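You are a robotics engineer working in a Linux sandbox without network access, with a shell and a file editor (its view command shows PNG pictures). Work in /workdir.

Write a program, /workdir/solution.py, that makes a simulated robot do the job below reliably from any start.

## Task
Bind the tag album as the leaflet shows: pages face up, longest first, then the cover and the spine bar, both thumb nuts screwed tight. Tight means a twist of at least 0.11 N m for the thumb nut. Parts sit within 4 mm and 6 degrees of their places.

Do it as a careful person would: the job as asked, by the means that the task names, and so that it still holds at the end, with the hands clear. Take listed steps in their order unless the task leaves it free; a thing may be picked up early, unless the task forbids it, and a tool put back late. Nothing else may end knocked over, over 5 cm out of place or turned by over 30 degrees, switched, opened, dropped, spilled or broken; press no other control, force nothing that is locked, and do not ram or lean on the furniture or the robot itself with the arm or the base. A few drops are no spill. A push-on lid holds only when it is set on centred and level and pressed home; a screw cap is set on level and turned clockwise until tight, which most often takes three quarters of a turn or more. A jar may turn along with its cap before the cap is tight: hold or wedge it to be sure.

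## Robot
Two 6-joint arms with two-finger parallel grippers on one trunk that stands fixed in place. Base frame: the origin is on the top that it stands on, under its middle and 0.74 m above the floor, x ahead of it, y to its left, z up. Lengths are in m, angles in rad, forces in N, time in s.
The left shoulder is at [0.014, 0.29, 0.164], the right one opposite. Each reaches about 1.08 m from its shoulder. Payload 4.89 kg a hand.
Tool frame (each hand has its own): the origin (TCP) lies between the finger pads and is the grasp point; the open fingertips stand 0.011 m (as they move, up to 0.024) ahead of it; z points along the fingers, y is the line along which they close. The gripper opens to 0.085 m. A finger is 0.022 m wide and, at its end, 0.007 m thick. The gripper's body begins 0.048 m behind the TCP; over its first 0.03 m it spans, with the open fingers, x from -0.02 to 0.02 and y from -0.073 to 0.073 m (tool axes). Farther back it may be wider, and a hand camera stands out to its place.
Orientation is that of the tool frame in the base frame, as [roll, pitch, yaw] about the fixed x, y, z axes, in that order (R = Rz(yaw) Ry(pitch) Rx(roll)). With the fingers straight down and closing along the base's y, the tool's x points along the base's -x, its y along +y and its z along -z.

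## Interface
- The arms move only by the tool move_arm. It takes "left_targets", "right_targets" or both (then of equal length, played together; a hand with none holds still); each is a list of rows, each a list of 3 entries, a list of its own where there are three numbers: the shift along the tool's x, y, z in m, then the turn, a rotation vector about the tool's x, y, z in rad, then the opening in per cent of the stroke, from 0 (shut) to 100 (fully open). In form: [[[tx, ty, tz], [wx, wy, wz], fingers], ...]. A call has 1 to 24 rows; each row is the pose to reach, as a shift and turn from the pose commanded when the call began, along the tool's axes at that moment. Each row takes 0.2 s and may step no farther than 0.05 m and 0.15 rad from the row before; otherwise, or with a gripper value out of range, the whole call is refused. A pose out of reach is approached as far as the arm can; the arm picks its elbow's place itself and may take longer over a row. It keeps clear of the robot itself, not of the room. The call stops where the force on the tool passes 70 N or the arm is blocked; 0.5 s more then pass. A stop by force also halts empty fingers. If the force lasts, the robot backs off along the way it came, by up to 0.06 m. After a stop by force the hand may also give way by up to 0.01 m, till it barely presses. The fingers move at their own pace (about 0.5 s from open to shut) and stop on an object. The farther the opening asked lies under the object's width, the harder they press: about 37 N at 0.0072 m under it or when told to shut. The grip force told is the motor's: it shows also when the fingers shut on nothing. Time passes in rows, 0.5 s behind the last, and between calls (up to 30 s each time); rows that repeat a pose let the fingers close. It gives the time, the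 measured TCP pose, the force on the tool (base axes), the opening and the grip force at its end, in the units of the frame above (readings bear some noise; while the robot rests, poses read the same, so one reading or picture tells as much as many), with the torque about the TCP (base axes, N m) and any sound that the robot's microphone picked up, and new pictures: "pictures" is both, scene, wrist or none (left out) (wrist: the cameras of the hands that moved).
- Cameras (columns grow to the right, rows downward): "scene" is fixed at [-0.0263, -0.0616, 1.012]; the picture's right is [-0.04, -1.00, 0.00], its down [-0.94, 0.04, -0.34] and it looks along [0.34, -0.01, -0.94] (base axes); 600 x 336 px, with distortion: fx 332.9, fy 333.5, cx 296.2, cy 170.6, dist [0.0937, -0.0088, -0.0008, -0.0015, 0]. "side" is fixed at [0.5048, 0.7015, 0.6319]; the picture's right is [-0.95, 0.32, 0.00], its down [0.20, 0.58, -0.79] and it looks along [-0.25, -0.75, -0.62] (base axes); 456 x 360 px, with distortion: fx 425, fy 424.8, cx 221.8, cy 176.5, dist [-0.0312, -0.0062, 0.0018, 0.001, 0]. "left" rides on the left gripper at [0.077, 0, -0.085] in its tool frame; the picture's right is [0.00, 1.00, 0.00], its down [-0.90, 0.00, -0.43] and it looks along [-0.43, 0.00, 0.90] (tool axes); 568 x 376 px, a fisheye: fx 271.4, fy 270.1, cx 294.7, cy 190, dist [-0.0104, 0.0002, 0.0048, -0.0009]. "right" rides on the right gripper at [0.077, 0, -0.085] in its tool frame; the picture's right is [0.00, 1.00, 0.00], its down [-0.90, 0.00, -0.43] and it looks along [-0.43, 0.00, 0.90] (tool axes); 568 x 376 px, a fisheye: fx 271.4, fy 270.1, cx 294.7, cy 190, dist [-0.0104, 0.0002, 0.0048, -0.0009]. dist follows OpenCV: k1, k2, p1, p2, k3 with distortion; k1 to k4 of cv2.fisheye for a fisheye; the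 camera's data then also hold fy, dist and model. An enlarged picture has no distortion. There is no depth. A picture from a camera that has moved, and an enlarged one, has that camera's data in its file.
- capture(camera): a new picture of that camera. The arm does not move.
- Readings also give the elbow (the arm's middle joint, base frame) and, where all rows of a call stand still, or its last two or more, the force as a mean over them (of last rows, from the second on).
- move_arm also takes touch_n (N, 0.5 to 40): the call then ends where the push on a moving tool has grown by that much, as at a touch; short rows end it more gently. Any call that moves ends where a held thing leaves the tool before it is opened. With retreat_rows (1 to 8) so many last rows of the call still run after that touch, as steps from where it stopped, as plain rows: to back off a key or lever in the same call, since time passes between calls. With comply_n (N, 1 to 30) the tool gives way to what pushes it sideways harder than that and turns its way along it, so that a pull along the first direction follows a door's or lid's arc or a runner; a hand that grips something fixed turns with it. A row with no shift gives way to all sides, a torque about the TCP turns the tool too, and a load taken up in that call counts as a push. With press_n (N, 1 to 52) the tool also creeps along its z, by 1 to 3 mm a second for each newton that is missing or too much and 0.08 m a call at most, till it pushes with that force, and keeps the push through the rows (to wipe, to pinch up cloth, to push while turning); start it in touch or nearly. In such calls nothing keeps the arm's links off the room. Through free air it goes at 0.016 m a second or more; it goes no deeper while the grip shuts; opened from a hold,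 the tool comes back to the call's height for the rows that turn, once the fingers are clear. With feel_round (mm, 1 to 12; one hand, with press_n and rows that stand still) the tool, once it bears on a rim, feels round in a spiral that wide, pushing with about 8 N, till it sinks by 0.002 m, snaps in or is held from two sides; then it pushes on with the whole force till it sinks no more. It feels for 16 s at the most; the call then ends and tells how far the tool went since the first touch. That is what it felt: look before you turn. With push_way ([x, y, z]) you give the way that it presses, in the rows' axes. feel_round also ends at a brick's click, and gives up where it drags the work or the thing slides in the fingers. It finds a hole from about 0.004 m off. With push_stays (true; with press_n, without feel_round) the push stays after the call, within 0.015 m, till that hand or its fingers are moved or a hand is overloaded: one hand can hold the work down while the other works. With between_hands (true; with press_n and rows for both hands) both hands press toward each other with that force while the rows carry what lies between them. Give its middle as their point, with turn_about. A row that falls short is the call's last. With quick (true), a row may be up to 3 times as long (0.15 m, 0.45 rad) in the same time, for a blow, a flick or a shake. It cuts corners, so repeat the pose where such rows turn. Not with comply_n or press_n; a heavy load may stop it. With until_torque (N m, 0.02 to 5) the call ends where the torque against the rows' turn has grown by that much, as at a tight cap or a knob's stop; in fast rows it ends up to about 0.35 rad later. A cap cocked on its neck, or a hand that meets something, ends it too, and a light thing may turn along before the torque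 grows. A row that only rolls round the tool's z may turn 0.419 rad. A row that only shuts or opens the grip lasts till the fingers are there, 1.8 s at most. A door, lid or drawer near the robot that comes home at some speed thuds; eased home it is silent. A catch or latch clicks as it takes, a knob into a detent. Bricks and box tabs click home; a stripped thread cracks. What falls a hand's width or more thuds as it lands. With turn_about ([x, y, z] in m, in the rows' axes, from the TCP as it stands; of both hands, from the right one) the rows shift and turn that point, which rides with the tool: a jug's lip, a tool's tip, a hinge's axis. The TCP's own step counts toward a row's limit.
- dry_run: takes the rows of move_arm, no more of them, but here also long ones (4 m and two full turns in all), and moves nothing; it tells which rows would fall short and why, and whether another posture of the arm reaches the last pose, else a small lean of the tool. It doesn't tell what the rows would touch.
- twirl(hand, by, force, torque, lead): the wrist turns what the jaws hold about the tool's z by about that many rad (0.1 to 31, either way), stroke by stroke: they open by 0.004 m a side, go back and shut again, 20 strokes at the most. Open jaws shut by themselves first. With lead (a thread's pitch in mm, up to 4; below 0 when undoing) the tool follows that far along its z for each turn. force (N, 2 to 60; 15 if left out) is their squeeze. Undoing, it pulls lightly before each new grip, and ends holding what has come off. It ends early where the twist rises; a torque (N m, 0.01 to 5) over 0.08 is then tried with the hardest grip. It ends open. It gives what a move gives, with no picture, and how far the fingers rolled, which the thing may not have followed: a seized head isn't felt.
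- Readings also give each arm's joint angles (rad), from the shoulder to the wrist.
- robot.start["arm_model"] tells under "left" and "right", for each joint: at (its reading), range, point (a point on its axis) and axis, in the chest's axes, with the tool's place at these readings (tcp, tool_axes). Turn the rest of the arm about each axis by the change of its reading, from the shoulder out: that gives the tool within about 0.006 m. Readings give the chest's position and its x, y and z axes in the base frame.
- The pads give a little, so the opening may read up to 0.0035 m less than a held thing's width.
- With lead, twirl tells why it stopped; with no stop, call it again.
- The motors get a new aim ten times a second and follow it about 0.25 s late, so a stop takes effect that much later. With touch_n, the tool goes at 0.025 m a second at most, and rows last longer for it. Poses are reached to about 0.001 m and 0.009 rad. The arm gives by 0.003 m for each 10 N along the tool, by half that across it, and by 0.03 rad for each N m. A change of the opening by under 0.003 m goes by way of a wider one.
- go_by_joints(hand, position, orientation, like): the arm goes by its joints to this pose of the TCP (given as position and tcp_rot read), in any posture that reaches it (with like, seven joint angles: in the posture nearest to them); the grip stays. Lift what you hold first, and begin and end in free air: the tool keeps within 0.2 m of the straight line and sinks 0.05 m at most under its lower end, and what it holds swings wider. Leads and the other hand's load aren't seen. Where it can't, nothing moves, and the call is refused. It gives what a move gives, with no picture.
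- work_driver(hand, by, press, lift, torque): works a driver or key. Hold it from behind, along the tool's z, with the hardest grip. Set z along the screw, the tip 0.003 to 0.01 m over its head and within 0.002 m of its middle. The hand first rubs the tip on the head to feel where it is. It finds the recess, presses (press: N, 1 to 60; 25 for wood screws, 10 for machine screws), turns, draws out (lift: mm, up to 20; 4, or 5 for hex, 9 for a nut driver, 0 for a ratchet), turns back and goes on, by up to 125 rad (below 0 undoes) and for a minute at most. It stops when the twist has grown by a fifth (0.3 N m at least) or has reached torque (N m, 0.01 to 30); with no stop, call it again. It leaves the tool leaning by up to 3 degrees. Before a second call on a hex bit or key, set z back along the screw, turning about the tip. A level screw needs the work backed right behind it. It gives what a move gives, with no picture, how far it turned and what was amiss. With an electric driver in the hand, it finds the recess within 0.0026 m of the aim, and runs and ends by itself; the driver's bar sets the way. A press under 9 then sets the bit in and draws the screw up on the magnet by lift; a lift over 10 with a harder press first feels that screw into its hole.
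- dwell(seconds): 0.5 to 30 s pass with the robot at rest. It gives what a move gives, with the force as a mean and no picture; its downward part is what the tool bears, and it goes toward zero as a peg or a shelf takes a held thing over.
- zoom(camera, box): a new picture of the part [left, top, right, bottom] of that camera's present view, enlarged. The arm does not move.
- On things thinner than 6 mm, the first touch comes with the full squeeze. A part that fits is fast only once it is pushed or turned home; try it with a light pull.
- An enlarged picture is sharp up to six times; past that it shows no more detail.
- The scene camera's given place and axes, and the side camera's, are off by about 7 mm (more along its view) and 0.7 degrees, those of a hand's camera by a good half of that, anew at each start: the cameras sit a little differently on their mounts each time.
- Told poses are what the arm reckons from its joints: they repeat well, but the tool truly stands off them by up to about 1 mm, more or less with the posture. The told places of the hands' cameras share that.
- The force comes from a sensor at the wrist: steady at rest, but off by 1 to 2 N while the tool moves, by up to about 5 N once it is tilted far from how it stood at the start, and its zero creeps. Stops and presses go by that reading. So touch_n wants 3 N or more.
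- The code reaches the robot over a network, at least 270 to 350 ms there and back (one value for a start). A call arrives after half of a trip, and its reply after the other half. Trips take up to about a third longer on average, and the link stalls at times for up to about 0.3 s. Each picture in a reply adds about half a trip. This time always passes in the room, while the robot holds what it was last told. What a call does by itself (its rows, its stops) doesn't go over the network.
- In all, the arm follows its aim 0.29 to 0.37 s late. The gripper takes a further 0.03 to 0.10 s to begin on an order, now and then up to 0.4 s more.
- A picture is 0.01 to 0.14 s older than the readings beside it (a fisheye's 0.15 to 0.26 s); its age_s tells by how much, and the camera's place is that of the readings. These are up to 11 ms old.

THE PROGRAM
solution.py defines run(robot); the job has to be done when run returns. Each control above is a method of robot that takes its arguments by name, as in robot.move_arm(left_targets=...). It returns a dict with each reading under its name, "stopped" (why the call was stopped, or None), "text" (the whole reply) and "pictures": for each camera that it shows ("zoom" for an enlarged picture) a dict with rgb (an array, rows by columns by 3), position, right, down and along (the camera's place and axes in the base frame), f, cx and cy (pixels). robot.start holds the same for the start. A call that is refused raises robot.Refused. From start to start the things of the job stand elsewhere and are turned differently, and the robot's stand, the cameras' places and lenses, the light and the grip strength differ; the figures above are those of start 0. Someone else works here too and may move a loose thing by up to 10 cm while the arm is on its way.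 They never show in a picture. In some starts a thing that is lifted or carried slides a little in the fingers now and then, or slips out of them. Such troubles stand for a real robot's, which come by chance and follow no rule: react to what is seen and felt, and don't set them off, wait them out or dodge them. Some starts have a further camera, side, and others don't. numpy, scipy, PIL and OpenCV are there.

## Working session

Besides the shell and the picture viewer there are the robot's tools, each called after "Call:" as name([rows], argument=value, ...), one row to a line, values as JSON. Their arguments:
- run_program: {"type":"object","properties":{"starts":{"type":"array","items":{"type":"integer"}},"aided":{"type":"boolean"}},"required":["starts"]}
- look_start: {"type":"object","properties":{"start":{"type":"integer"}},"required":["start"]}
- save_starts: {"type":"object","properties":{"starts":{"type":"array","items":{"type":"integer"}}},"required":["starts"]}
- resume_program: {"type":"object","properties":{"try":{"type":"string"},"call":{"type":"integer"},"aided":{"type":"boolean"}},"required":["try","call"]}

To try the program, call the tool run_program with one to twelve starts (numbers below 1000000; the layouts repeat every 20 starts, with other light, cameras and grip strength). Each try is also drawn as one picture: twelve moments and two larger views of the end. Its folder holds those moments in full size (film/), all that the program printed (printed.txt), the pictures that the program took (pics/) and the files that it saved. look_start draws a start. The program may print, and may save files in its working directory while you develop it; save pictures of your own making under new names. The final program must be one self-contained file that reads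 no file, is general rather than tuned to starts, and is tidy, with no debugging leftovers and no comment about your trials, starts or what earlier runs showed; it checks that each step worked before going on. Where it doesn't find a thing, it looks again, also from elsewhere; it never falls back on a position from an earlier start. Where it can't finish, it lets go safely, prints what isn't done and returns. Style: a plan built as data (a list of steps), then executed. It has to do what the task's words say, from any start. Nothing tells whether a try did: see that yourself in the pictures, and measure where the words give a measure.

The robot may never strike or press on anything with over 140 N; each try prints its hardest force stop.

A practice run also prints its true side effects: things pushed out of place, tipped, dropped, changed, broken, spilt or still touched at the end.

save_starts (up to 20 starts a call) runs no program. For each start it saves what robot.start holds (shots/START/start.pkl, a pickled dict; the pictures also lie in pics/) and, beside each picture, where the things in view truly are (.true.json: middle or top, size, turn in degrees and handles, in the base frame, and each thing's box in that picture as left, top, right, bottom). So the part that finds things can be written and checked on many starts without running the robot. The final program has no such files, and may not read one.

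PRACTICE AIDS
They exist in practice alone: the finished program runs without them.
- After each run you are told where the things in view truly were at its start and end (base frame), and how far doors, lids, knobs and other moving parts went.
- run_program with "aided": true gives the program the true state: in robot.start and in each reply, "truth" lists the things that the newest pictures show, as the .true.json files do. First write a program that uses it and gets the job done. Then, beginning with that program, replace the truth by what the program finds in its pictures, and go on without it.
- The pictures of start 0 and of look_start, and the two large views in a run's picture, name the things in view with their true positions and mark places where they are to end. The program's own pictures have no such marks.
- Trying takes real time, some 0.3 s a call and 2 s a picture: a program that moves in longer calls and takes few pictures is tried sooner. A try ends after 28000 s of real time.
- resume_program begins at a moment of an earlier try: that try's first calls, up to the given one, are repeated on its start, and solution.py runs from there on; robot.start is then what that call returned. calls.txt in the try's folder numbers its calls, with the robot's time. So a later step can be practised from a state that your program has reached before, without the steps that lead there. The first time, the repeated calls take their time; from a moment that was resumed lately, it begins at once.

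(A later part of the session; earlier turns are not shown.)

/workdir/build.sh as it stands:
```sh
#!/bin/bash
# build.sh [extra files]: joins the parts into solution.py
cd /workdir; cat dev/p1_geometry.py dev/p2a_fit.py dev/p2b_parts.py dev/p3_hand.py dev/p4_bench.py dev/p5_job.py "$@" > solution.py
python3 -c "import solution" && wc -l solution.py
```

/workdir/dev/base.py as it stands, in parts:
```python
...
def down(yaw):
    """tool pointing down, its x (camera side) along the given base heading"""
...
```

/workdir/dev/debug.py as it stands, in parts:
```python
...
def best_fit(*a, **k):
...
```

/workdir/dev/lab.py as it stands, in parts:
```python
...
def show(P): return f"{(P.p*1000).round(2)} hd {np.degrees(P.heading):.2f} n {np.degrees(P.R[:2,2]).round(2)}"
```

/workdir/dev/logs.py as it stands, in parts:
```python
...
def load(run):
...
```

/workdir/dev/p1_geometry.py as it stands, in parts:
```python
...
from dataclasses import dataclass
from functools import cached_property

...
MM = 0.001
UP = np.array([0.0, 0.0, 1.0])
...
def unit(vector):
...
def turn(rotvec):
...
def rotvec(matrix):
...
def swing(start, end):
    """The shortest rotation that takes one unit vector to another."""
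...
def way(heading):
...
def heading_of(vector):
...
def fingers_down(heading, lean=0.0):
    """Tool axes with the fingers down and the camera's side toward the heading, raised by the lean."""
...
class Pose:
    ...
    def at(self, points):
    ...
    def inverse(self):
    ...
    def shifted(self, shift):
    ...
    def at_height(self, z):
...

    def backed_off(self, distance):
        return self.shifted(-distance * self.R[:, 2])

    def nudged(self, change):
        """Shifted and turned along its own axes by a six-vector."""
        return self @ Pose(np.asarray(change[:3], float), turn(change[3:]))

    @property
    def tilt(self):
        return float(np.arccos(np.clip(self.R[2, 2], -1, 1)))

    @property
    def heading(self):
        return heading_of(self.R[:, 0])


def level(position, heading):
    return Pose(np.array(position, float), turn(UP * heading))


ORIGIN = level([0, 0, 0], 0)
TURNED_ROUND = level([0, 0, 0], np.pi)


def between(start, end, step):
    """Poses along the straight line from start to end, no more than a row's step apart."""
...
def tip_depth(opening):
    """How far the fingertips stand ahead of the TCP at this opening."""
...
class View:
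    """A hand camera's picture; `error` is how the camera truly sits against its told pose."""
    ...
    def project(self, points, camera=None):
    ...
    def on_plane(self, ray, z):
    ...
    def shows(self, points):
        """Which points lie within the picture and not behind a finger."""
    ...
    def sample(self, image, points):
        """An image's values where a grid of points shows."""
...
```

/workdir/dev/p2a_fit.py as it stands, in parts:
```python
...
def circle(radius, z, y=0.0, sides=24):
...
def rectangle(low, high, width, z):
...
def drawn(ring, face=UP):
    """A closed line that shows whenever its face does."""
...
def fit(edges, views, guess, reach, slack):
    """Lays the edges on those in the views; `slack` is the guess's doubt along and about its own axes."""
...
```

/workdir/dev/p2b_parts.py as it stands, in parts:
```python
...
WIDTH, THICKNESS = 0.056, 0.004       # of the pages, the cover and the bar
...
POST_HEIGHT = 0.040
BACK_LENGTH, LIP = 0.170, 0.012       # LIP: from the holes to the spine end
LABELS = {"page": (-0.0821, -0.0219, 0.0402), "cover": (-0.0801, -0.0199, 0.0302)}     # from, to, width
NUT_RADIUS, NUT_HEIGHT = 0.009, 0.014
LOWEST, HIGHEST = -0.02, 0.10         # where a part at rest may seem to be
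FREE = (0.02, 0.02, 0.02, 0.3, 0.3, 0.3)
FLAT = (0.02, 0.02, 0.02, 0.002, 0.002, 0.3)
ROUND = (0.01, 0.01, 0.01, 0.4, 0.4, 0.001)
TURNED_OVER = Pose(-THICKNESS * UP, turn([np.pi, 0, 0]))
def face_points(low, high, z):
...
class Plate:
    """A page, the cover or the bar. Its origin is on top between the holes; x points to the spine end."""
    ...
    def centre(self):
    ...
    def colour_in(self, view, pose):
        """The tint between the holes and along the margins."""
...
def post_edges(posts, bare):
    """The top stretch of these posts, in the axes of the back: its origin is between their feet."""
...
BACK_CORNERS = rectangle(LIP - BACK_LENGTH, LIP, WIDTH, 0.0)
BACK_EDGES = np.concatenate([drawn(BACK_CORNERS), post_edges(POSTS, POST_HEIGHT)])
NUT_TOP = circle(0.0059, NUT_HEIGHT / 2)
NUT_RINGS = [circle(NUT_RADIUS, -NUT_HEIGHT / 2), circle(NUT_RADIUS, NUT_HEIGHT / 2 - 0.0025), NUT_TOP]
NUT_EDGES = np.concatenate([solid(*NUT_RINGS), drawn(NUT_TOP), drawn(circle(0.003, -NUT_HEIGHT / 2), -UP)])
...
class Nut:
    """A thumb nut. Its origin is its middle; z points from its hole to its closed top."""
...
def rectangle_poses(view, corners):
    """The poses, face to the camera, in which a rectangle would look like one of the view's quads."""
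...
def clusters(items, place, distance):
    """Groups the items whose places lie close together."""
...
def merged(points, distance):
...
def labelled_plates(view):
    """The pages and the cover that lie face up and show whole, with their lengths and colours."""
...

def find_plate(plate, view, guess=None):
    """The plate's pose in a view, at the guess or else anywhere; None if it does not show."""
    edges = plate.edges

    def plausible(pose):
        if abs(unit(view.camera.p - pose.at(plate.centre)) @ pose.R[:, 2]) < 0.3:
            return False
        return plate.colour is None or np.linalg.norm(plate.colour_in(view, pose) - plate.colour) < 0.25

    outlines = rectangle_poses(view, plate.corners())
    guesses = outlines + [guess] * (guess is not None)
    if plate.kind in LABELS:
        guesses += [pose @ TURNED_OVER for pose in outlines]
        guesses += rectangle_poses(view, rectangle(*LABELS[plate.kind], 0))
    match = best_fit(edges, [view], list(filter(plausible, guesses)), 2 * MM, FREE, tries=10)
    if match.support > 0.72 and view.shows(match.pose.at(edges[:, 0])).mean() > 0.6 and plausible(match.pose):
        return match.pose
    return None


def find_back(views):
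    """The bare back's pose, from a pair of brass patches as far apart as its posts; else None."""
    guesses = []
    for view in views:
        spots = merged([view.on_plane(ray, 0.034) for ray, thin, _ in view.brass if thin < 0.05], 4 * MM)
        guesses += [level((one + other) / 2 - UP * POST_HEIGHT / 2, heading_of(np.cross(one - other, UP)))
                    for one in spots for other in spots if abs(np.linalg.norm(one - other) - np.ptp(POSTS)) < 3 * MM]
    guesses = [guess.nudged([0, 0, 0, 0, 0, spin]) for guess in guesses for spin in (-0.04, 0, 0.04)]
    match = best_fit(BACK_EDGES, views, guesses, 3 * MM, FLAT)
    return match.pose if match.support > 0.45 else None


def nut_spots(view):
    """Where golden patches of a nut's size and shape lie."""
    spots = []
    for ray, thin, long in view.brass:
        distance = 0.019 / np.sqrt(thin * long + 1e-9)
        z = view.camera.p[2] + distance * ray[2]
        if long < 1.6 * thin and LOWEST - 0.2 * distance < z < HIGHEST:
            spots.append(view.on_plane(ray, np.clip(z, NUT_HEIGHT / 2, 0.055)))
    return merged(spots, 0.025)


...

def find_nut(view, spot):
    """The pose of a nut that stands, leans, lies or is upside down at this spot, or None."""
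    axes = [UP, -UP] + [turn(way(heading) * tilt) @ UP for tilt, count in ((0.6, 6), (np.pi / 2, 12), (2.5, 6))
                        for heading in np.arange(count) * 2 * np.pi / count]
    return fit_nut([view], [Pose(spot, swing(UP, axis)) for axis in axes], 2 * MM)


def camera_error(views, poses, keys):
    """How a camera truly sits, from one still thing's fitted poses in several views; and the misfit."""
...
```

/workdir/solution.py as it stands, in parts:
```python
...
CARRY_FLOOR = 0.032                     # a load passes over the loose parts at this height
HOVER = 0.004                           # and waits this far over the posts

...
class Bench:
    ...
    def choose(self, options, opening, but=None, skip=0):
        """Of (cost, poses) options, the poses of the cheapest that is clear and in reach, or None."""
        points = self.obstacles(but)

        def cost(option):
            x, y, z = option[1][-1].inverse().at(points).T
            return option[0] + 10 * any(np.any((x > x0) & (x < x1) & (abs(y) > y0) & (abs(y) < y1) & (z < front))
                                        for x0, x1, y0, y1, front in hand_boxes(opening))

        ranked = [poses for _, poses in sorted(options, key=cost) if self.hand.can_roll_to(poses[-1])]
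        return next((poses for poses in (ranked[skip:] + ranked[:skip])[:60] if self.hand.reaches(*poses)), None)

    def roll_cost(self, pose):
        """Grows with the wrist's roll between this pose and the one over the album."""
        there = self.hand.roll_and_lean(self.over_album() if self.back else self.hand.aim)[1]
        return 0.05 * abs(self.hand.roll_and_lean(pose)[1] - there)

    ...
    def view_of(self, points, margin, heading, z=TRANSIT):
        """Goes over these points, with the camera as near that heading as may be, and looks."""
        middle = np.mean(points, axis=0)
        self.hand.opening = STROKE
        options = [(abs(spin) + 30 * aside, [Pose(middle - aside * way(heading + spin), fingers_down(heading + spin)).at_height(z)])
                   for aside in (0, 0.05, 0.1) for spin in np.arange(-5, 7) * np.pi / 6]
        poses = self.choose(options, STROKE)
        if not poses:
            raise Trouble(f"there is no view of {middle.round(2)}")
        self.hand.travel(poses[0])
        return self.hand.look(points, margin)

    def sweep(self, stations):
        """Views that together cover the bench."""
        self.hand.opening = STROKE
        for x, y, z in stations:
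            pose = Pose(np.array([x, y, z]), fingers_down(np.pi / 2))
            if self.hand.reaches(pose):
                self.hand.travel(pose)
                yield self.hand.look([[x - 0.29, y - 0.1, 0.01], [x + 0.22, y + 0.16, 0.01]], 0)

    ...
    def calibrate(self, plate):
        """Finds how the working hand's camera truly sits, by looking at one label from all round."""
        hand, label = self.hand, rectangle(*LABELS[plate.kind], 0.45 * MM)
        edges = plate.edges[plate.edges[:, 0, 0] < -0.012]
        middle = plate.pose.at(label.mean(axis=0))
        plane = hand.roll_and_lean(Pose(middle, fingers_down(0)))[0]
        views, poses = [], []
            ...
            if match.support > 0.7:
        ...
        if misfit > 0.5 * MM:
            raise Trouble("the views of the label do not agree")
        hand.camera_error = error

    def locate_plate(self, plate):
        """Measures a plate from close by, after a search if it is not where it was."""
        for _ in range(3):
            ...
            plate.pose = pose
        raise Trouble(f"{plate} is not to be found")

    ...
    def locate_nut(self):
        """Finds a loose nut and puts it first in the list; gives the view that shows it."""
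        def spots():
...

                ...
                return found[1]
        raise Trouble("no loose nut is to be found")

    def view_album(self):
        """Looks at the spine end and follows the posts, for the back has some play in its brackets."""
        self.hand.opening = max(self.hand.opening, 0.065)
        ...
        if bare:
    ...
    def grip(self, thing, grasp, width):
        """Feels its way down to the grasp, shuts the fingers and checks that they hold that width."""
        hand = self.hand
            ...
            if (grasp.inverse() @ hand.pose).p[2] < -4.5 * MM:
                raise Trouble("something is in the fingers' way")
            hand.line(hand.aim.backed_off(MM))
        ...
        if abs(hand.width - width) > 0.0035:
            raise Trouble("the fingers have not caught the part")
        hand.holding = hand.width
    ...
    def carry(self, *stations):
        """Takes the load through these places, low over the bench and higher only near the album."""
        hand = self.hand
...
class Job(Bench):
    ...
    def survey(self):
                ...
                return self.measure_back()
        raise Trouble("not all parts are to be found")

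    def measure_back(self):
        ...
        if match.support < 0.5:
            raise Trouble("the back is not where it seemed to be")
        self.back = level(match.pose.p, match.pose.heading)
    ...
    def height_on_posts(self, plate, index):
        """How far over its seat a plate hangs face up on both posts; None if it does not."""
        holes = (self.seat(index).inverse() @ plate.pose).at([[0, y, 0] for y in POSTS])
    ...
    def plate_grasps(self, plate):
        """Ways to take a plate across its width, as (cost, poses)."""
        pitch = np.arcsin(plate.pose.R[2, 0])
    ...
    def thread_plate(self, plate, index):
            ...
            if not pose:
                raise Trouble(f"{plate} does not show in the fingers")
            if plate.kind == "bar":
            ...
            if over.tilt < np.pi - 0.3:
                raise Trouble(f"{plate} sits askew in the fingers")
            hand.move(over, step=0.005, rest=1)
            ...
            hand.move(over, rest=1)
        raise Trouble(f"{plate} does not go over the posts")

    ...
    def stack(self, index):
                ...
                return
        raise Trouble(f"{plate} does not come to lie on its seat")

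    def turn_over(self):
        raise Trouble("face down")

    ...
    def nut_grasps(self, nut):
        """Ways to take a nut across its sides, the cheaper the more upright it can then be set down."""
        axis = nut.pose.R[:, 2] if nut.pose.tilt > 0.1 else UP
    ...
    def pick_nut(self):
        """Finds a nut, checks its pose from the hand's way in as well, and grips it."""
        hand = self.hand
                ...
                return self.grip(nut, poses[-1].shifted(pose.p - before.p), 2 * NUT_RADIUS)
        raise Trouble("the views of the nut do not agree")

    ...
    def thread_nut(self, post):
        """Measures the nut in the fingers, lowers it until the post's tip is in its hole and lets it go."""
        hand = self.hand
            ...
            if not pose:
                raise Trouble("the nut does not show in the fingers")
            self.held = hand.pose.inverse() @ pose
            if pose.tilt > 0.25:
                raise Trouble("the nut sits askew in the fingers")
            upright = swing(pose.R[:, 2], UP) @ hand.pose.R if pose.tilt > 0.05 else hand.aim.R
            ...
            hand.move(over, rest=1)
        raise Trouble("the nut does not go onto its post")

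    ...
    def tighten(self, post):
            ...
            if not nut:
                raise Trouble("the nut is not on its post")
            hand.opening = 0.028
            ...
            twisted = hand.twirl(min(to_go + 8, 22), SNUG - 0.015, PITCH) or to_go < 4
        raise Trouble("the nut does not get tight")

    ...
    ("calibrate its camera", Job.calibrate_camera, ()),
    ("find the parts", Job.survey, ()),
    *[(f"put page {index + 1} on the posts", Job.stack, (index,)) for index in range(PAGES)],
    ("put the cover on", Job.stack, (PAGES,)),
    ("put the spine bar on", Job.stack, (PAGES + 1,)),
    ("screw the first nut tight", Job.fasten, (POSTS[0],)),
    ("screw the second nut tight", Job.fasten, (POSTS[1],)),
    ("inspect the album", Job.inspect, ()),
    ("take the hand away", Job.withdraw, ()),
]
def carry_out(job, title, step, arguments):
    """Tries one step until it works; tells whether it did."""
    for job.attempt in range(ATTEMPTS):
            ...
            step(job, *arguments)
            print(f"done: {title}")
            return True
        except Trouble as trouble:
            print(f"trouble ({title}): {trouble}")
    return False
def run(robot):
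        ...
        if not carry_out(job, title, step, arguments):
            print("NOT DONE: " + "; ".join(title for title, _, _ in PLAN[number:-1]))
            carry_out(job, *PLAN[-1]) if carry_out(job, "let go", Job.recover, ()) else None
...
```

View /tmp/a.png

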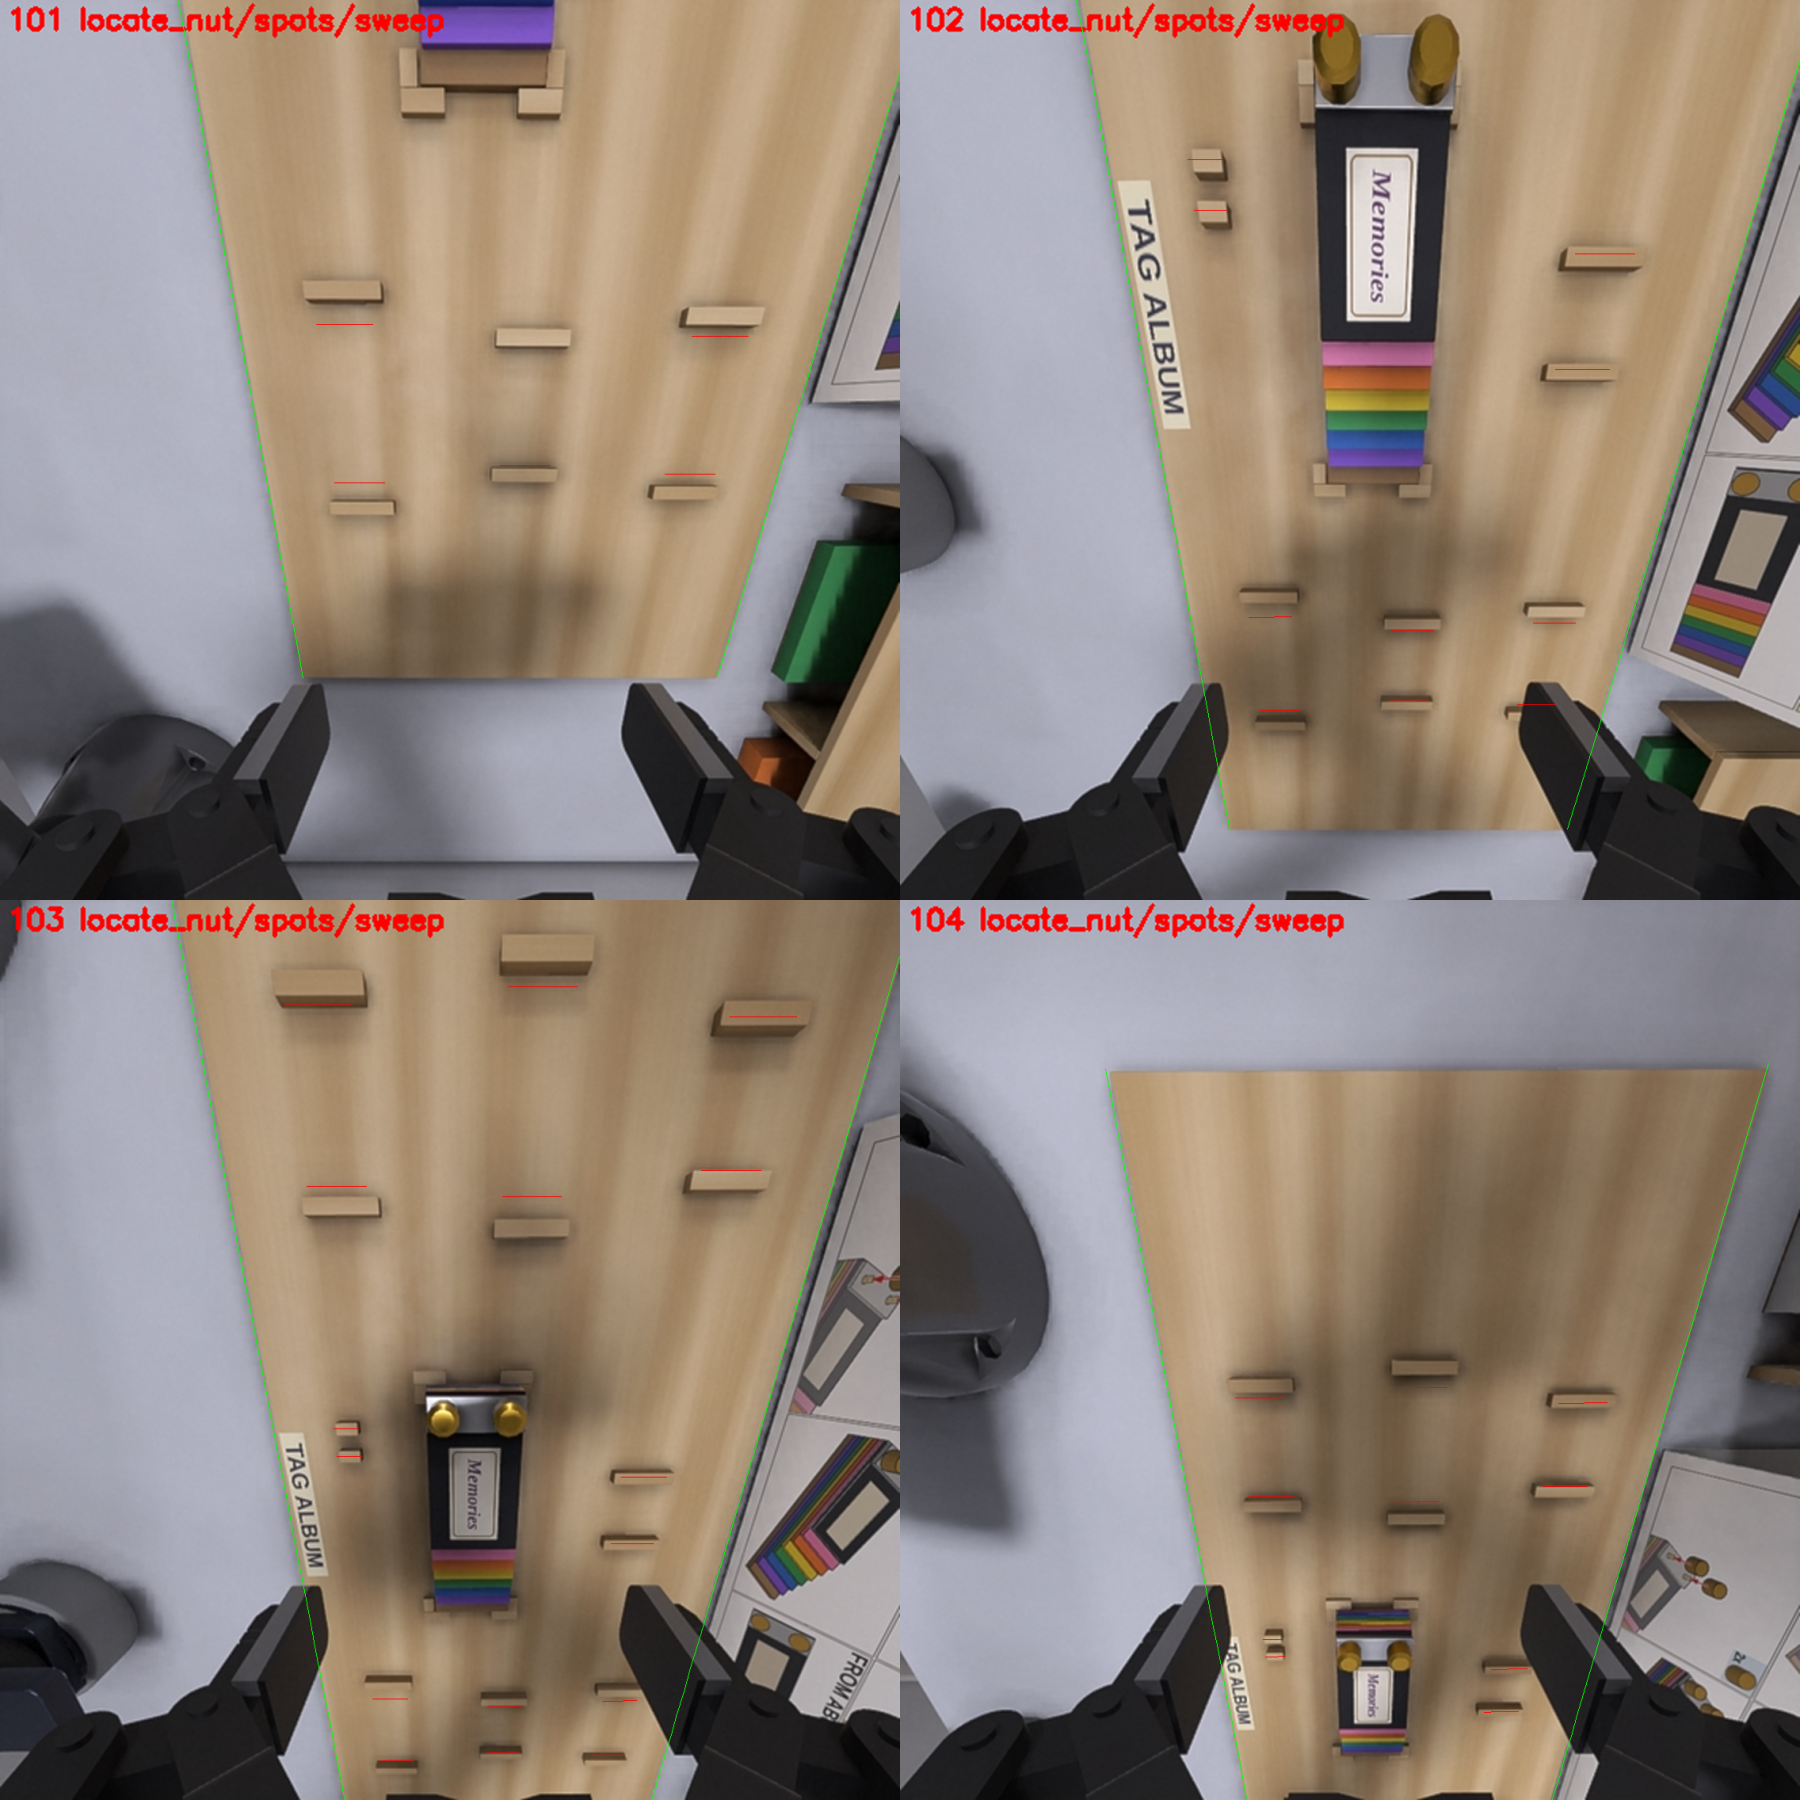

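```bash
cd /workdir && mkdir -p keep/d1 && cp dev/p*.py dev/debug.py keep/d1/ && python3 - <<'E'
import re
p='dev/p2b_parts.py'; s=open(p).read()

s=s.replace('''    @property
    def edges(self):
        if self.kind not in LABELS:''','''    @property
    def supports(self):
        """Points on the two ribs that it lies on at first."""
        if self.kind == "bar":
            ribs = [[x, y] for x in (-0.006, 0, 0.006) for y in (-0.012, -0.006, 0.006, 0.012)]
        else:
            ribs = [[self.centre[0] + end * (self.length / 2 - inset), y] for end in (-1, 1)
                    for inset in (0.022, 0.030) for y in np.linspace(-0.02, 0.02, 9)]
        return self.home.at([[x, y, -THICKNESS] for x, y in ribs])

    def covers(self, point):
        x, y, _ = self.pose.inverse().at(point) - self.centre
        return abs(x) < self.length / 2 and abs(y) < WIDTH / 2

    @property
    def edges(self):
        if self.kind not in LABELS:''')

s=s.replace('''NUT_TOP = circle(''','''BAR_HOLES = np.concatenate([drawn(circle(0.00315, 0, y, 32)) for y in POSTS])
NUT_TOP = circle(''')

s=s.replace('''ROUND = (0.01''','''SHIFTED = (0.02, 0.02, 0.02, 0.01, 0.01, 0.02)
ROUND = (0.01''')

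old=s[s.index('def find_plate('):s.index('def find_back(')]
new='''def find_plate(plate, view, guesses=()):
    """The plate's pose in a view, at one of the guesses or else anywhere; None if it does not show."""
    edges = plate.edges

    def plausible(pose):
        if abs(unit(view.camera.p - pose.at(plate.centre)) @ pose.R[:, 2]) < 0.3:
            return False
        return plate.colour is None or np.linalg.norm(plate.colour_in(view, pose) - plate.colour) < 0.25

    outlines = rectangle_poses(view, plate.corners())
    candidates = outlines + list(guesses)
    if plate.kind in LABELS:
        candidates += [pose @ TURNED_OVER for pose in outlines]
        candidates += rectangle_poses(view, rectangle(*LABELS[plate.kind], 0))
    match = best_fit(edges, [view], list(filter(plausible, candidates)), 2 * MM, FREE, tries=10)
    if not match.pose or view.shows(match.pose.at(edges[:, 0])).mean() < 0.6 or not plausible(match.pose):
        return None
    foreseen = any(np.linalg.norm(guess.p - match.pose.p) < 0.01 for guess in guesses)
    return match.pose if match.support > (0.72 if foreseen or plate.kind in LABELS else 0.8) else None


'''
s=s.replace(old,new)

old=s[s.index('def nut_spots('):s.index('def find_nut(')]
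new='''def nut_spots(view, but=()):
    """Where golden patches of a nut's size and shape lie, but for those of the nuts at these points."""
    spots = []
    for ray, thin, long in view.brass:
        distance = 0.019 / np.sqrt(thin * long + 1e-9)
        z = view.camera.p[2] + distance * ray[2]
        known = any(np.linalg.norm(np.cross(point - view.camera.p, ray)) < 0.011 for point in but)
        if long < 1.6 * thin and LOWEST - 0.2 * distance < z < HIGHEST and not known:
            spots.append(view.on_plane(ray, np.clip(z, NUT_HEIGHT / 2, 0.055)))
    return merged(spots, 0.025)


def fit_nut(views, guesses, reach):
    """The pose of a nut near one of the guesses, or None."""
    match = best_fit(NUT_EDGES, views, guesses, reach, ROUND, tries=len(guesses))
    if match.support < 0.68:
        return None
    red, _, blue = views[-1].sample(views[-1].smooth, match.pose.at(0.85 * Nut.bulk)[None])[0].T
    return match.pose if np.percentile((blue + 6) / (red + 6), 30) < 0.5 else None


'''
s=s.replace(old,new)
open(p,'w').write(s)
E
cat > dev/p3_hand.py <<'E'


# ---------------------------------------------------------------- the arms

STROKE = 0.085
SHOULDER_HEIGHT, UPPER_ARM, FOREARM = 0.164, 0.425, 0.392
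WRIST_ASIDE, WRIST_AHEAD = 0.133, 0.100     # from the forearm's end to the wrist
HAND_LENGTH = 0.242                         # from the wrist to the TCP
ROLL_MARGIN = 0.3                           # kept off the ends of the last joint's range
ELBOW_ROOM = 0.045                          # an elbow that stands out farther beside its base may meet a wall
EASY_REACH = (0.39, 0.84)                   # the distances from its base at which an arm works freely
TRANSIT = 0.095                             # a TCP height at which fingers and load clear the album


class Trouble(Exception):
    """A step did not work out."""


class Hand:
    """One arm with its gripper and camera. `aim` follows the pose that is commanded."""

    def __init__(self, robot, name, readings):
        self.robot, self.name, self.readings = robot, name, readings
        self.side = 1 if name == "left" else -1
        self.base = np.array(robot.start["arm_model"][name]["point"][0][:2])
        self.aim = self.pose
        self.opening = min(self.width, STROKE)
        self.holding = 0.0            # the width of what it holds
        self.misses = []              # places that it could not get to
        self.camera_error = ORIGIN
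        self.lens = None
        self.back_height = None       # as this arm reckons it

    # readings

    def reading(self, key):
        return np.array(self.readings[f"{self.name}_{key}"], float)

    @property
    def pose(self):
        return Pose(self.reading("position"), Rotation.from_euler("xyz", self.reading("tcp_rot")).as_matrix())

    @property
    def width(self):
        return float(self.reading("width"))

    def call(self, control, **arguments):
        try:
            reply = getattr(self.robot, control)(**arguments)
        except self.robot.Refused as refusal:
            raise Trouble(f"{control} was refused: {refusal}") from None
        self.readings.update(reply)
        return reply

    # posture

    def wrist(self, pose):
        return pose.backed_off(HAND_LENGTH).p - np.r_[self.base, SHOULDER_HEIGHT]

    def plane(self, pose):
        """The heading of the upper arm and the forearm."""
        wrist = self.wrist(pose)
        return heading_of(wrist) + self.side * np.arcsin(min(1, WRIST_ASIDE / np.linalg.norm(wrist[:2])))

    def roll(self, pose):
        """The tool's heading against the arm's, counted within the last joint's range."""
        return (heading_of(swing(pose.R[:, 2], -UP) @ pose.R[:, 0]) - self.plane(pose)) % (2 * np.pi)

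    def elbow_out(self, pose):
        """How far the elbow stands out sideways beyond the arm's base."""
        ahead, wrist = way(self.plane(pose)), self.wrist(pose)
        pitch = np.arctan2(pose.R[:, 2] @ ahead, -pose.R[2, 2])
        out, up = wrist @ ahead - WRIST_AHEAD * np.cos(pitch), wrist[2] - WRIST_AHEAD * np.sin(pitch)
        span = np.hypot(out, up)
        bend = np.arccos(np.clip((UPPER_ARM ** 2 + span ** 2 - FOREARM ** 2) / (2 * UPPER_ARM * span), -1, 1))
        return self.side * ahead[1] * UPPER_ARM * np.cos(np.arctan2(up, out) + bend)

    def suits(self, pose):
        return ROLL_MARGIN < self.roll(pose) < 2 * np.pi - ROLL_MARGIN and self.elbow_out(pose) < ELBOW_ROOM

    def strain(self, point):
        """Zero where the arm works freely; it grows with the distance from there and with each miss."""
        radius = np.linalg.norm(point[:2] - self.base)
        misses = sum(np.linalg.norm((point - miss)[:2]) < 0.05 for miss in self.misses)
        return max(EASY_REACH[0] - radius, radius - EASY_REACH[1], 0) + misses

    # paths

    def arc(self, start, end, step):
        """Poses round the arm's base from start to end, rolling the way that the wrist can."""
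        ends = []
        for pose in (start, end):
            out = pose.p[:2] - self.base
            ends.append(np.r_[np.linalg.norm(out), heading_of(out), pose.p[2], self.plane(pose) + self.roll(pose),
                              rotvec(swing(-UP, pose.R[:, 2]))])
        span = ends[1] - ends[0]
        length = np.linalg.norm([span[0], span[1] * max(ends[0][0], ends[1][0]), span[2]])
        count = int(max(length / step, (abs(span[3]) + np.linalg.norm(span[4:])) / 0.14)) + 1
        poses = []
        for share in np.linspace(0, 1, count + 1)[1:]:
            radius, bearing, z, heading, *lean = ends[0] + share * span
            poses.append(Pose(np.r_[self.base, z] + radius * way(bearing), turn(lean) @ fingers_down(heading)))
        return poses

    def route(self, end):
        """The way to a pose: a point straight up, an arc, and the pose, straight down from its end."""
        near = np.linalg.norm((end.p - self.aim.p)[:2]) < 0.02 and np.linalg.norm(rotvec(self.aim.R.T @ end.R)) < 0.2
        start, over = (pose if near else pose.at_height(max(pose.p[2], TRANSIT)) for pose in (self.aim, end))
        return [start, *self.arc(start, over, 0.03 if self.holding else 0.04), end]

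    def rows(self, poses):
        back = self.aim.inverse()
        fingers = float(np.clip(100 * self.opening / STROKE, 0, 100))
        return [[rel.p.tolist(), rotvec(rel.R).tolist(), fingers] for rel in (back @ pose for pose in poses)]

    def reaches(self, path):
        """Whether the arm can follow these poses."""
        if not self.suits(path[-1]) or max(self.elbow_out(pose) for pose in path[1:]) > ELBOW_ROOM:
            return False
        samples = [path[0], *path[-3:0:-(len(path) // 12 + 1)][::-1], *path[-2:]]
        return "fall short" not in self.robot.dry_run(**{f"{self.name}_targets": self.rows(samples)})["text"]

    # motion

    def play(self, poses, **options):
        """Runs through the poses and tells why the arm stopped early, if it did."""
        for first in range(0, len(poses), 24):
            batch = poses[first:first + 24]
            went = np.linalg.norm(batch[-1].p - self.aim.p) > 2 * MM
            targets = {f"{self.name}_targets": self.rows(batch)}
            stopped = self.call("move_arm", **targets, pictures="none", **options)["stopped"]
            off = batch[-1].inverse() @ self.pose
            if stopped or np.linalg.norm(off.p) > 2.5 * MM:
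                self.aim = self.pose
            else:
                self.aim = batch[-1].nudged(0.25 * went * np.r_[off.p, rotvec(off.R)])
            if self.width < self.holding - 2.5 * MM:
                self.holding = 0.0
                raise Trouble("the part slipped out of the fingers")
            if stopped:
                return stopped
        return None

    def line(self, end, step=0.03, rest=0, **options):
        poses = between(self.aim, end, step)
        return self.play(poses + poses[-1:] * rest, **options)

    def arrived(self, end, stopped):
        if stopped or np.linalg.norm(self.pose.p - end.p) > 4 * MM:
            self.misses.append(end.p)
            raise Trouble(f"the {self.name} hand did not get to {end.p.round(3)}: {stopped or 'out of reach'}")

    def move(self, end, **options):
        self.arrived(end, self.line(end, **options))

    def rise(self, z=TRANSIT):
        if self.pose.p[2] < z - 2 * MM:
            self.move(self.aim.at_height(z))

    def travel(self, end):
        """Goes up, over and down to a pose, and comes to rest there."""
        start, *arc, _ = self.route(end)
        if start.p[2] > self.aim.p[2] + 2 * MM:
            self.move(start)
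            _, *arc, _ = self.route(end)
        self.arrived(arc[-1], self.play(arc + arc[-1:]))
        if arc[-1].p[2] > end.p[2] + MM:
            self.move(end, rest=1)

    def set_fingers(self, opening):
        self.opening = opening
        self.play([self.aim] * 3)

    def stand_by(self):
        """Goes to a place over its own side of the bench."""
        self.travel(Pose(np.array([0.40, 0.2 * self.side, 0.3]), fingers_down(np.pi)))

    def park(self):
        """Goes up so high that the other arm can work beneath it."""
        self.stand_by()
        self.travel(Pose(np.array([0.45, 0.2 * self.side, 0.55]), fingers_down(np.pi)))

    def twirl(self, angle, torque, pitch):
        """Screws in what stands between the fingers, until the twist rises to that torque at the latest."""
        self.call("twirl", hand=self.name, by=angle, force=15, torque=torque, lead=pitch / MM)
        self.aim, self.opening = self.pose, self.width

    def wrench(self, enough):
        """Turns what stands between the fingers clockwise with the hardest grip; gives the twist that it bore.

        The twist swings as the flats of a nut pass the pads, so the second highest reading counts.
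        """
        opening = self.opening
        self.play(self.arc(self.aim, Pose(self.aim.p, fingers_down(self.plane(self.aim) + 2.0)), 0.03))
        zero = np.mean([self.call("dwell", seconds=0.5)[f"{self.name}_torque"][2] for _ in range(2)])
        self.set_fingers(0)
        twists = [0.0, 0.0]
        for _ in range(7):
            self.play([self.aim.nudged([0, 0, 0, 0, 0, 0.2])])
            twists = sorted(twists + [self.reading("torque")[2] - zero])
            if twists[-2] > enough:
                break
        self.set_fingers(opening)
        return twists[-2]

    # camera

    def look(self, points, margin):
        """An enlarged picture of these points and of a margin round them."""
        if not self.lens:
            whole = View(self.call("capture", camera=self.name)["pictures"][self.name], ORIGIN, self.pose, self.width)
            self.lens = whole, self.pose.inverse() @ whole.told
        whole, mount = self.lens
        corners = np.array([[x, y, 0] for x in (-margin, margin) for y in (-margin, margin)])
        region = (np.reshape(points, (-1, 1, 3)) + corners).reshape(-1, 3)
        pixels = whole.project(region, self.pose @ mount @ self.camera_error)
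        size = np.array(whole.rgb.shape[1::-1])
        low = np.clip(pixels.min(axis=0), 0, size - 40)
        high = np.clip(pixels.max(axis=0), low + 40, size)
        reply = self.call("zoom", camera=self.name, box=[int(v) for v in np.r_[low, high]])
        return View(reply["pictures"]["zoom"], self.camera_error, self.pose, self.width)
E
cat > dev/p4_bench.py <<'E'


# ---------------------------------------------------------------- looking, gripping and carrying

SWEEPS = [[(0.32, y, 0.20) for y in (-0.20, -0.03, 0.14, 0.31)],      # where the TCP stands for a search
          [(0.28, y, 0.23) for y in (0.36, 0.22, 0.08, -0.06)] + [(0.40, y, 0.22) for y in (0.05, -0.12, -0.30)]]
MID_BENCH = np.array([0.36, 0.03, 0.02])
GLANCES = (0, 0.4, -0.4, 0.8, -0.8)     # how the hand is turned for another look at a thing
LEAST_LEAN, MOST_LEAN = -0.43, 0.70     # beyond these the camera or the wrist comes too near the bench
CARRY_FLOOR = 0.032                     # a load passes over the loose parts at this height
PLAY = 0.010                            # by how much the open fingers stand wider than a part

# The foot of the robot's mast, and the near rim of the board in the axes of the back.
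MAST = np.concatenate([[[x, y, 0.1] for x in np.linspace(-0.1, 0.08, 23) for y in np.linspace(-0.032, 0.032, 9)],
                       circle(0.055, 0.045, sides=48), circle(0.025, 0.14), circle(0.02, 0.2)])
BOARD_RIM = np.array([[x, y, -0.006] for x in np.arange(-0.47, 0.33, 0.005) for y in (0.130, 0.122, 0.114)])


def struck(pose, opening, points):
    """Which points the hand would meet on its way along the fingers to this pose."""
    half = opening / 2
    boxes = [(-0.012, 0.012, half - MM, half + 0.009, tip_depth(opening) - 0.004),      # fingers
             (-0.020, 0.020, half, half + 0.030, -0.015),                               # knuckles
             (-0.040, 0.040, 0, 0.073, -0.045),                                         # body
             (0.040, 0.110, 0, 0.035, -0.055)]                                          # camera
    x, y, z = pose.inverse().at(points).T
    return np.any([(x > x0) & (x < x1) & (abs(y) >= y0) & (abs(y) < y1) & (z < front)
                   for x0, x1, y0, y1, front in boxes], axis=0)


class Bench:
    """What is known of the things on the bench, and the means to look at them and to move them."""

    def __init__(self, robot):
        readings = dict(robot.start)
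        self.hand, self.other = (Hand(robot, name, readings) for name in ("right", "left"))
        self.back = None
        self.plates = []          # in the order in which they are bound
        self.stacked = 0
        self.nuts = []            # loose ones, where they were last seen
        self.capped = set()       # the posts that bear a nut
        self.far_limit = 0.56     # the leaflet and a shelf stand behind the parts
        self.load = self.held = None
        self.doubts = 0           # looks that showed nothing
        self.fumbles = 0          # grips that failed

    # room

    def fixtures(self):
        """Points on what stands tall."""
        slope = [[self.far_limit + z / 2, y, z] for y in np.arange(-0.5, 0.5, 0.02) for z in np.arange(0, 0.2, 0.02)]
        return np.concatenate([slope, MAST])

    def obstacles(self, but):
        """Points on all that the hand should keep off."""
        points = [self.fixtures()]
        if self.back:
            points += [self.back.at(BOARD_RIM), self.back.at(face_points(LIP - BACK_LENGTH, LIP, 0))]
            points += [self.back.at(circle(NUT_RADIUS if y in self.capped else 0.003, z, y, 12))
                       for y in POSTS for z in np.arange(0, POST_HEIGHT + 0.006, 0.004)]
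        points += [plate.supports for plate in self.plates]
        points += [thing.pose.at(thing.bulk) for thing in self.plates + self.nuts if thing is not but]
        return np.concatenate(points)

    def choose(self, options, opening, but=None, skip=0):
        """Of (cost, poses) options, the poses of the cheapest that is clear and in reach, or None."""
        hand, obstacles, fixtures = self.hand, self.obstacles(but), self.fixtures()
        options = [(cost + 10 * struck(poses[-1], opening, obstacles).any(), poses) for cost, poses in options
                   if hand.suits(poses[-1]) and not struck(poses[-1], opening, fixtures).any()]
        ranked = [poses for _, poses in sorted(options, key=lambda option: option[0])][:50]
        skip %= max(len(ranked), 1)
        for poses in ranked[skip:] + ranked[:skip]:
            path = hand.route(poses[0]) + poses[1:]
            hits = np.array([struck(pose, opening, fixtures) for pose in path])
            if not np.any(hits & ~hits[0]) and hand.reaches(path):
                return poses
        return None

    def out_of_reach(self, point, what):
        self.hand.misses.append(point)
        return Trouble(f"{what} is out of the {self.hand.name} hand's reach")

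    def roll_cost(self, pose):
        """Grows with the wrist's roll between this pose and the one over the album."""
        return 0.05 * abs(self.hand.roll(pose) - self.hand.roll(self.over_album()))

    def over_album(self, spin=0.0):
        spot = self.back @ level([0, 0, 0], spin)
        return Pose(spot.at([-0.055, 0, 0]), fingers_down(spot.heading)).at_height(TRANSIT)

    def change_hands(self):
        self.hand.park()
        self.hand, self.other = self.other, self.hand
        self.hand.stand_by()
        if self.hand.back_height:
            self.back = self.back.at_height(self.hand.back_height)
            self.view_album()

    def use_hand_at(self, point, goal=None):
        """Changes hands if the other one is better placed to work there, and then at the goal."""
        def strain(hand):
            return hand.strain(point) + (0 if goal is None else 0.3 * hand.strain(goal))

        if strain(self.other) < strain(self.hand) - 0.015:
            self.change_hands()

    # looking

    @property
    def glance(self):
        return GLANCES[self.doubts % len(GLANCES)]

    def view_of(self, points, margin, heading, z=TRANSIT):
        """Goes over these points, with the camera as near that heading as may be, and looks."""
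        middle = np.mean(points, axis=0)
        options = []
        for aside in (0, 0.05, 0.1):
            for spin in np.arange(-5, 7) * np.pi / 6:
                side = heading + self.glance + spin
                pose = Pose(middle - aside * way(side), fingers_down(side)).at_height(z)
                options.append((abs(spin) + 30 * aside, [pose]))
        poses = self.choose(options, STROKE)
        if not poses:
            raise self.out_of_reach(middle, f"a view of {middle.round(2)}")
        self.hand.opening = STROKE
        self.hand.travel(poses[0])
        return self.hand.look(points, margin)

    def view_round(self, point):
        return self.view_of([point], 0.14, np.pi / 2, z=0.17)

    def sweep(self, stations):
        """Views that together cover the bench."""
        for x, y, z in stations:
            axes = fingers_down(np.pi / 2)
            poses = self.choose([(shift, [Pose(np.array([x + shift, y, z]), axes)]) for shift in (0, 0.04, 0.08)], STROKE)
            if poses:
                self.hand.opening = STROKE
                self.hand.travel(poses[0])
                yield self.hand.look([[x - 0.29, y - 0.1, 0.01], [x + 0.22, y + 0.16, 0.01]], 0)

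    def search(self, point):
        """Ever more views: first round a point, then of the whole bench, then from other places."""
        yield self.view_round(point)
        for stations in SWEEPS:
            yield from self.sweep(stations)

    def view_album(self):
        """Looks at the spine end and follows the posts, for the back has some play in its brackets."""
        self.hand.opening = max(self.hand.opening, 0.065)
        self.hand.travel(self.over_album(self.glance))
        view = self.hand.look(self.back.at([[0, 0, POST_HEIGHT], [-0.085, 0, THICKNESS * self.stacked]]), 0.035)
        self.follow_posts(view)
        return view

    def follow_posts(self, view):
        """Fits the back to the tips of its bare posts; tells whether they show."""
        bare = [y for y in POSTS if y not in self.capped]
        if not bare:
            return False
        guesses = [self.back @ level([x * MM, y * MM, 0], 0) for x in (-1.5, 0, 1.5) for y in (-1.5, 0, 1.5)]
        slack = (0.005, 0.005, 0.0001, 0.001, 0.001, 0.03 if len(bare) > 1 else 0.001)
        match = best_fit(post_edges(bare, 0.007), [view], guesses, 0.8 * MM, slack, tries=9)
        if match.support > 0.6:
            self.back = level(match.pose.p, match.pose.heading)
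        return match.support > 0.6

    def locate_album(self):
        """Makes sure of the album's place; if it has been shifted, finds it by its uppermost sheet."""
        view = self.view_album()
        if self.follow_posts(view):
            return
        top = self.plates[min(self.stacked, len(self.plates) - 1) - 1] if self.stacked else None
        for view in chain([view], self.search(self.back.p)):
            pose = find_plate(top, view, [top.pose]) if top else find_back([view])
            if pose and pose.tilt < 0.1:
                self.back = level(pose.p, pose.heading).at_height(self.back.p[2])
                for index, plate in enumerate(self.plates[:self.stacked]):
                    plate.pose = self.seat(index)
                self.view_album()
                return

    def seat(self, index):
        return self.back @ level((index + 1) * THICKNESS * UP, 0)

    def close_look(self, plate):
        """The plate's pose as seen from over the place where it should be, or None."""
        if np.linalg.norm((plate.pose.p - self.back.p)[:2]) < 0.005:
            view, seat = self.view_album(), self.seat(self.stacked)
            return find_plate(plate, view, [plate.pose] + [seat.shifted(z * UP) for z in (0, 0.003, 0.006)])
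        middle, heading = plate.pose.at(plate.centre), plate.pose.heading
        self.use_hand_at(middle)
        if plate.kind == "bar":
            heading = min(heading, heading + np.pi, key=lambda side: self.roll_cost(Pose(middle, fingers_down(side))))
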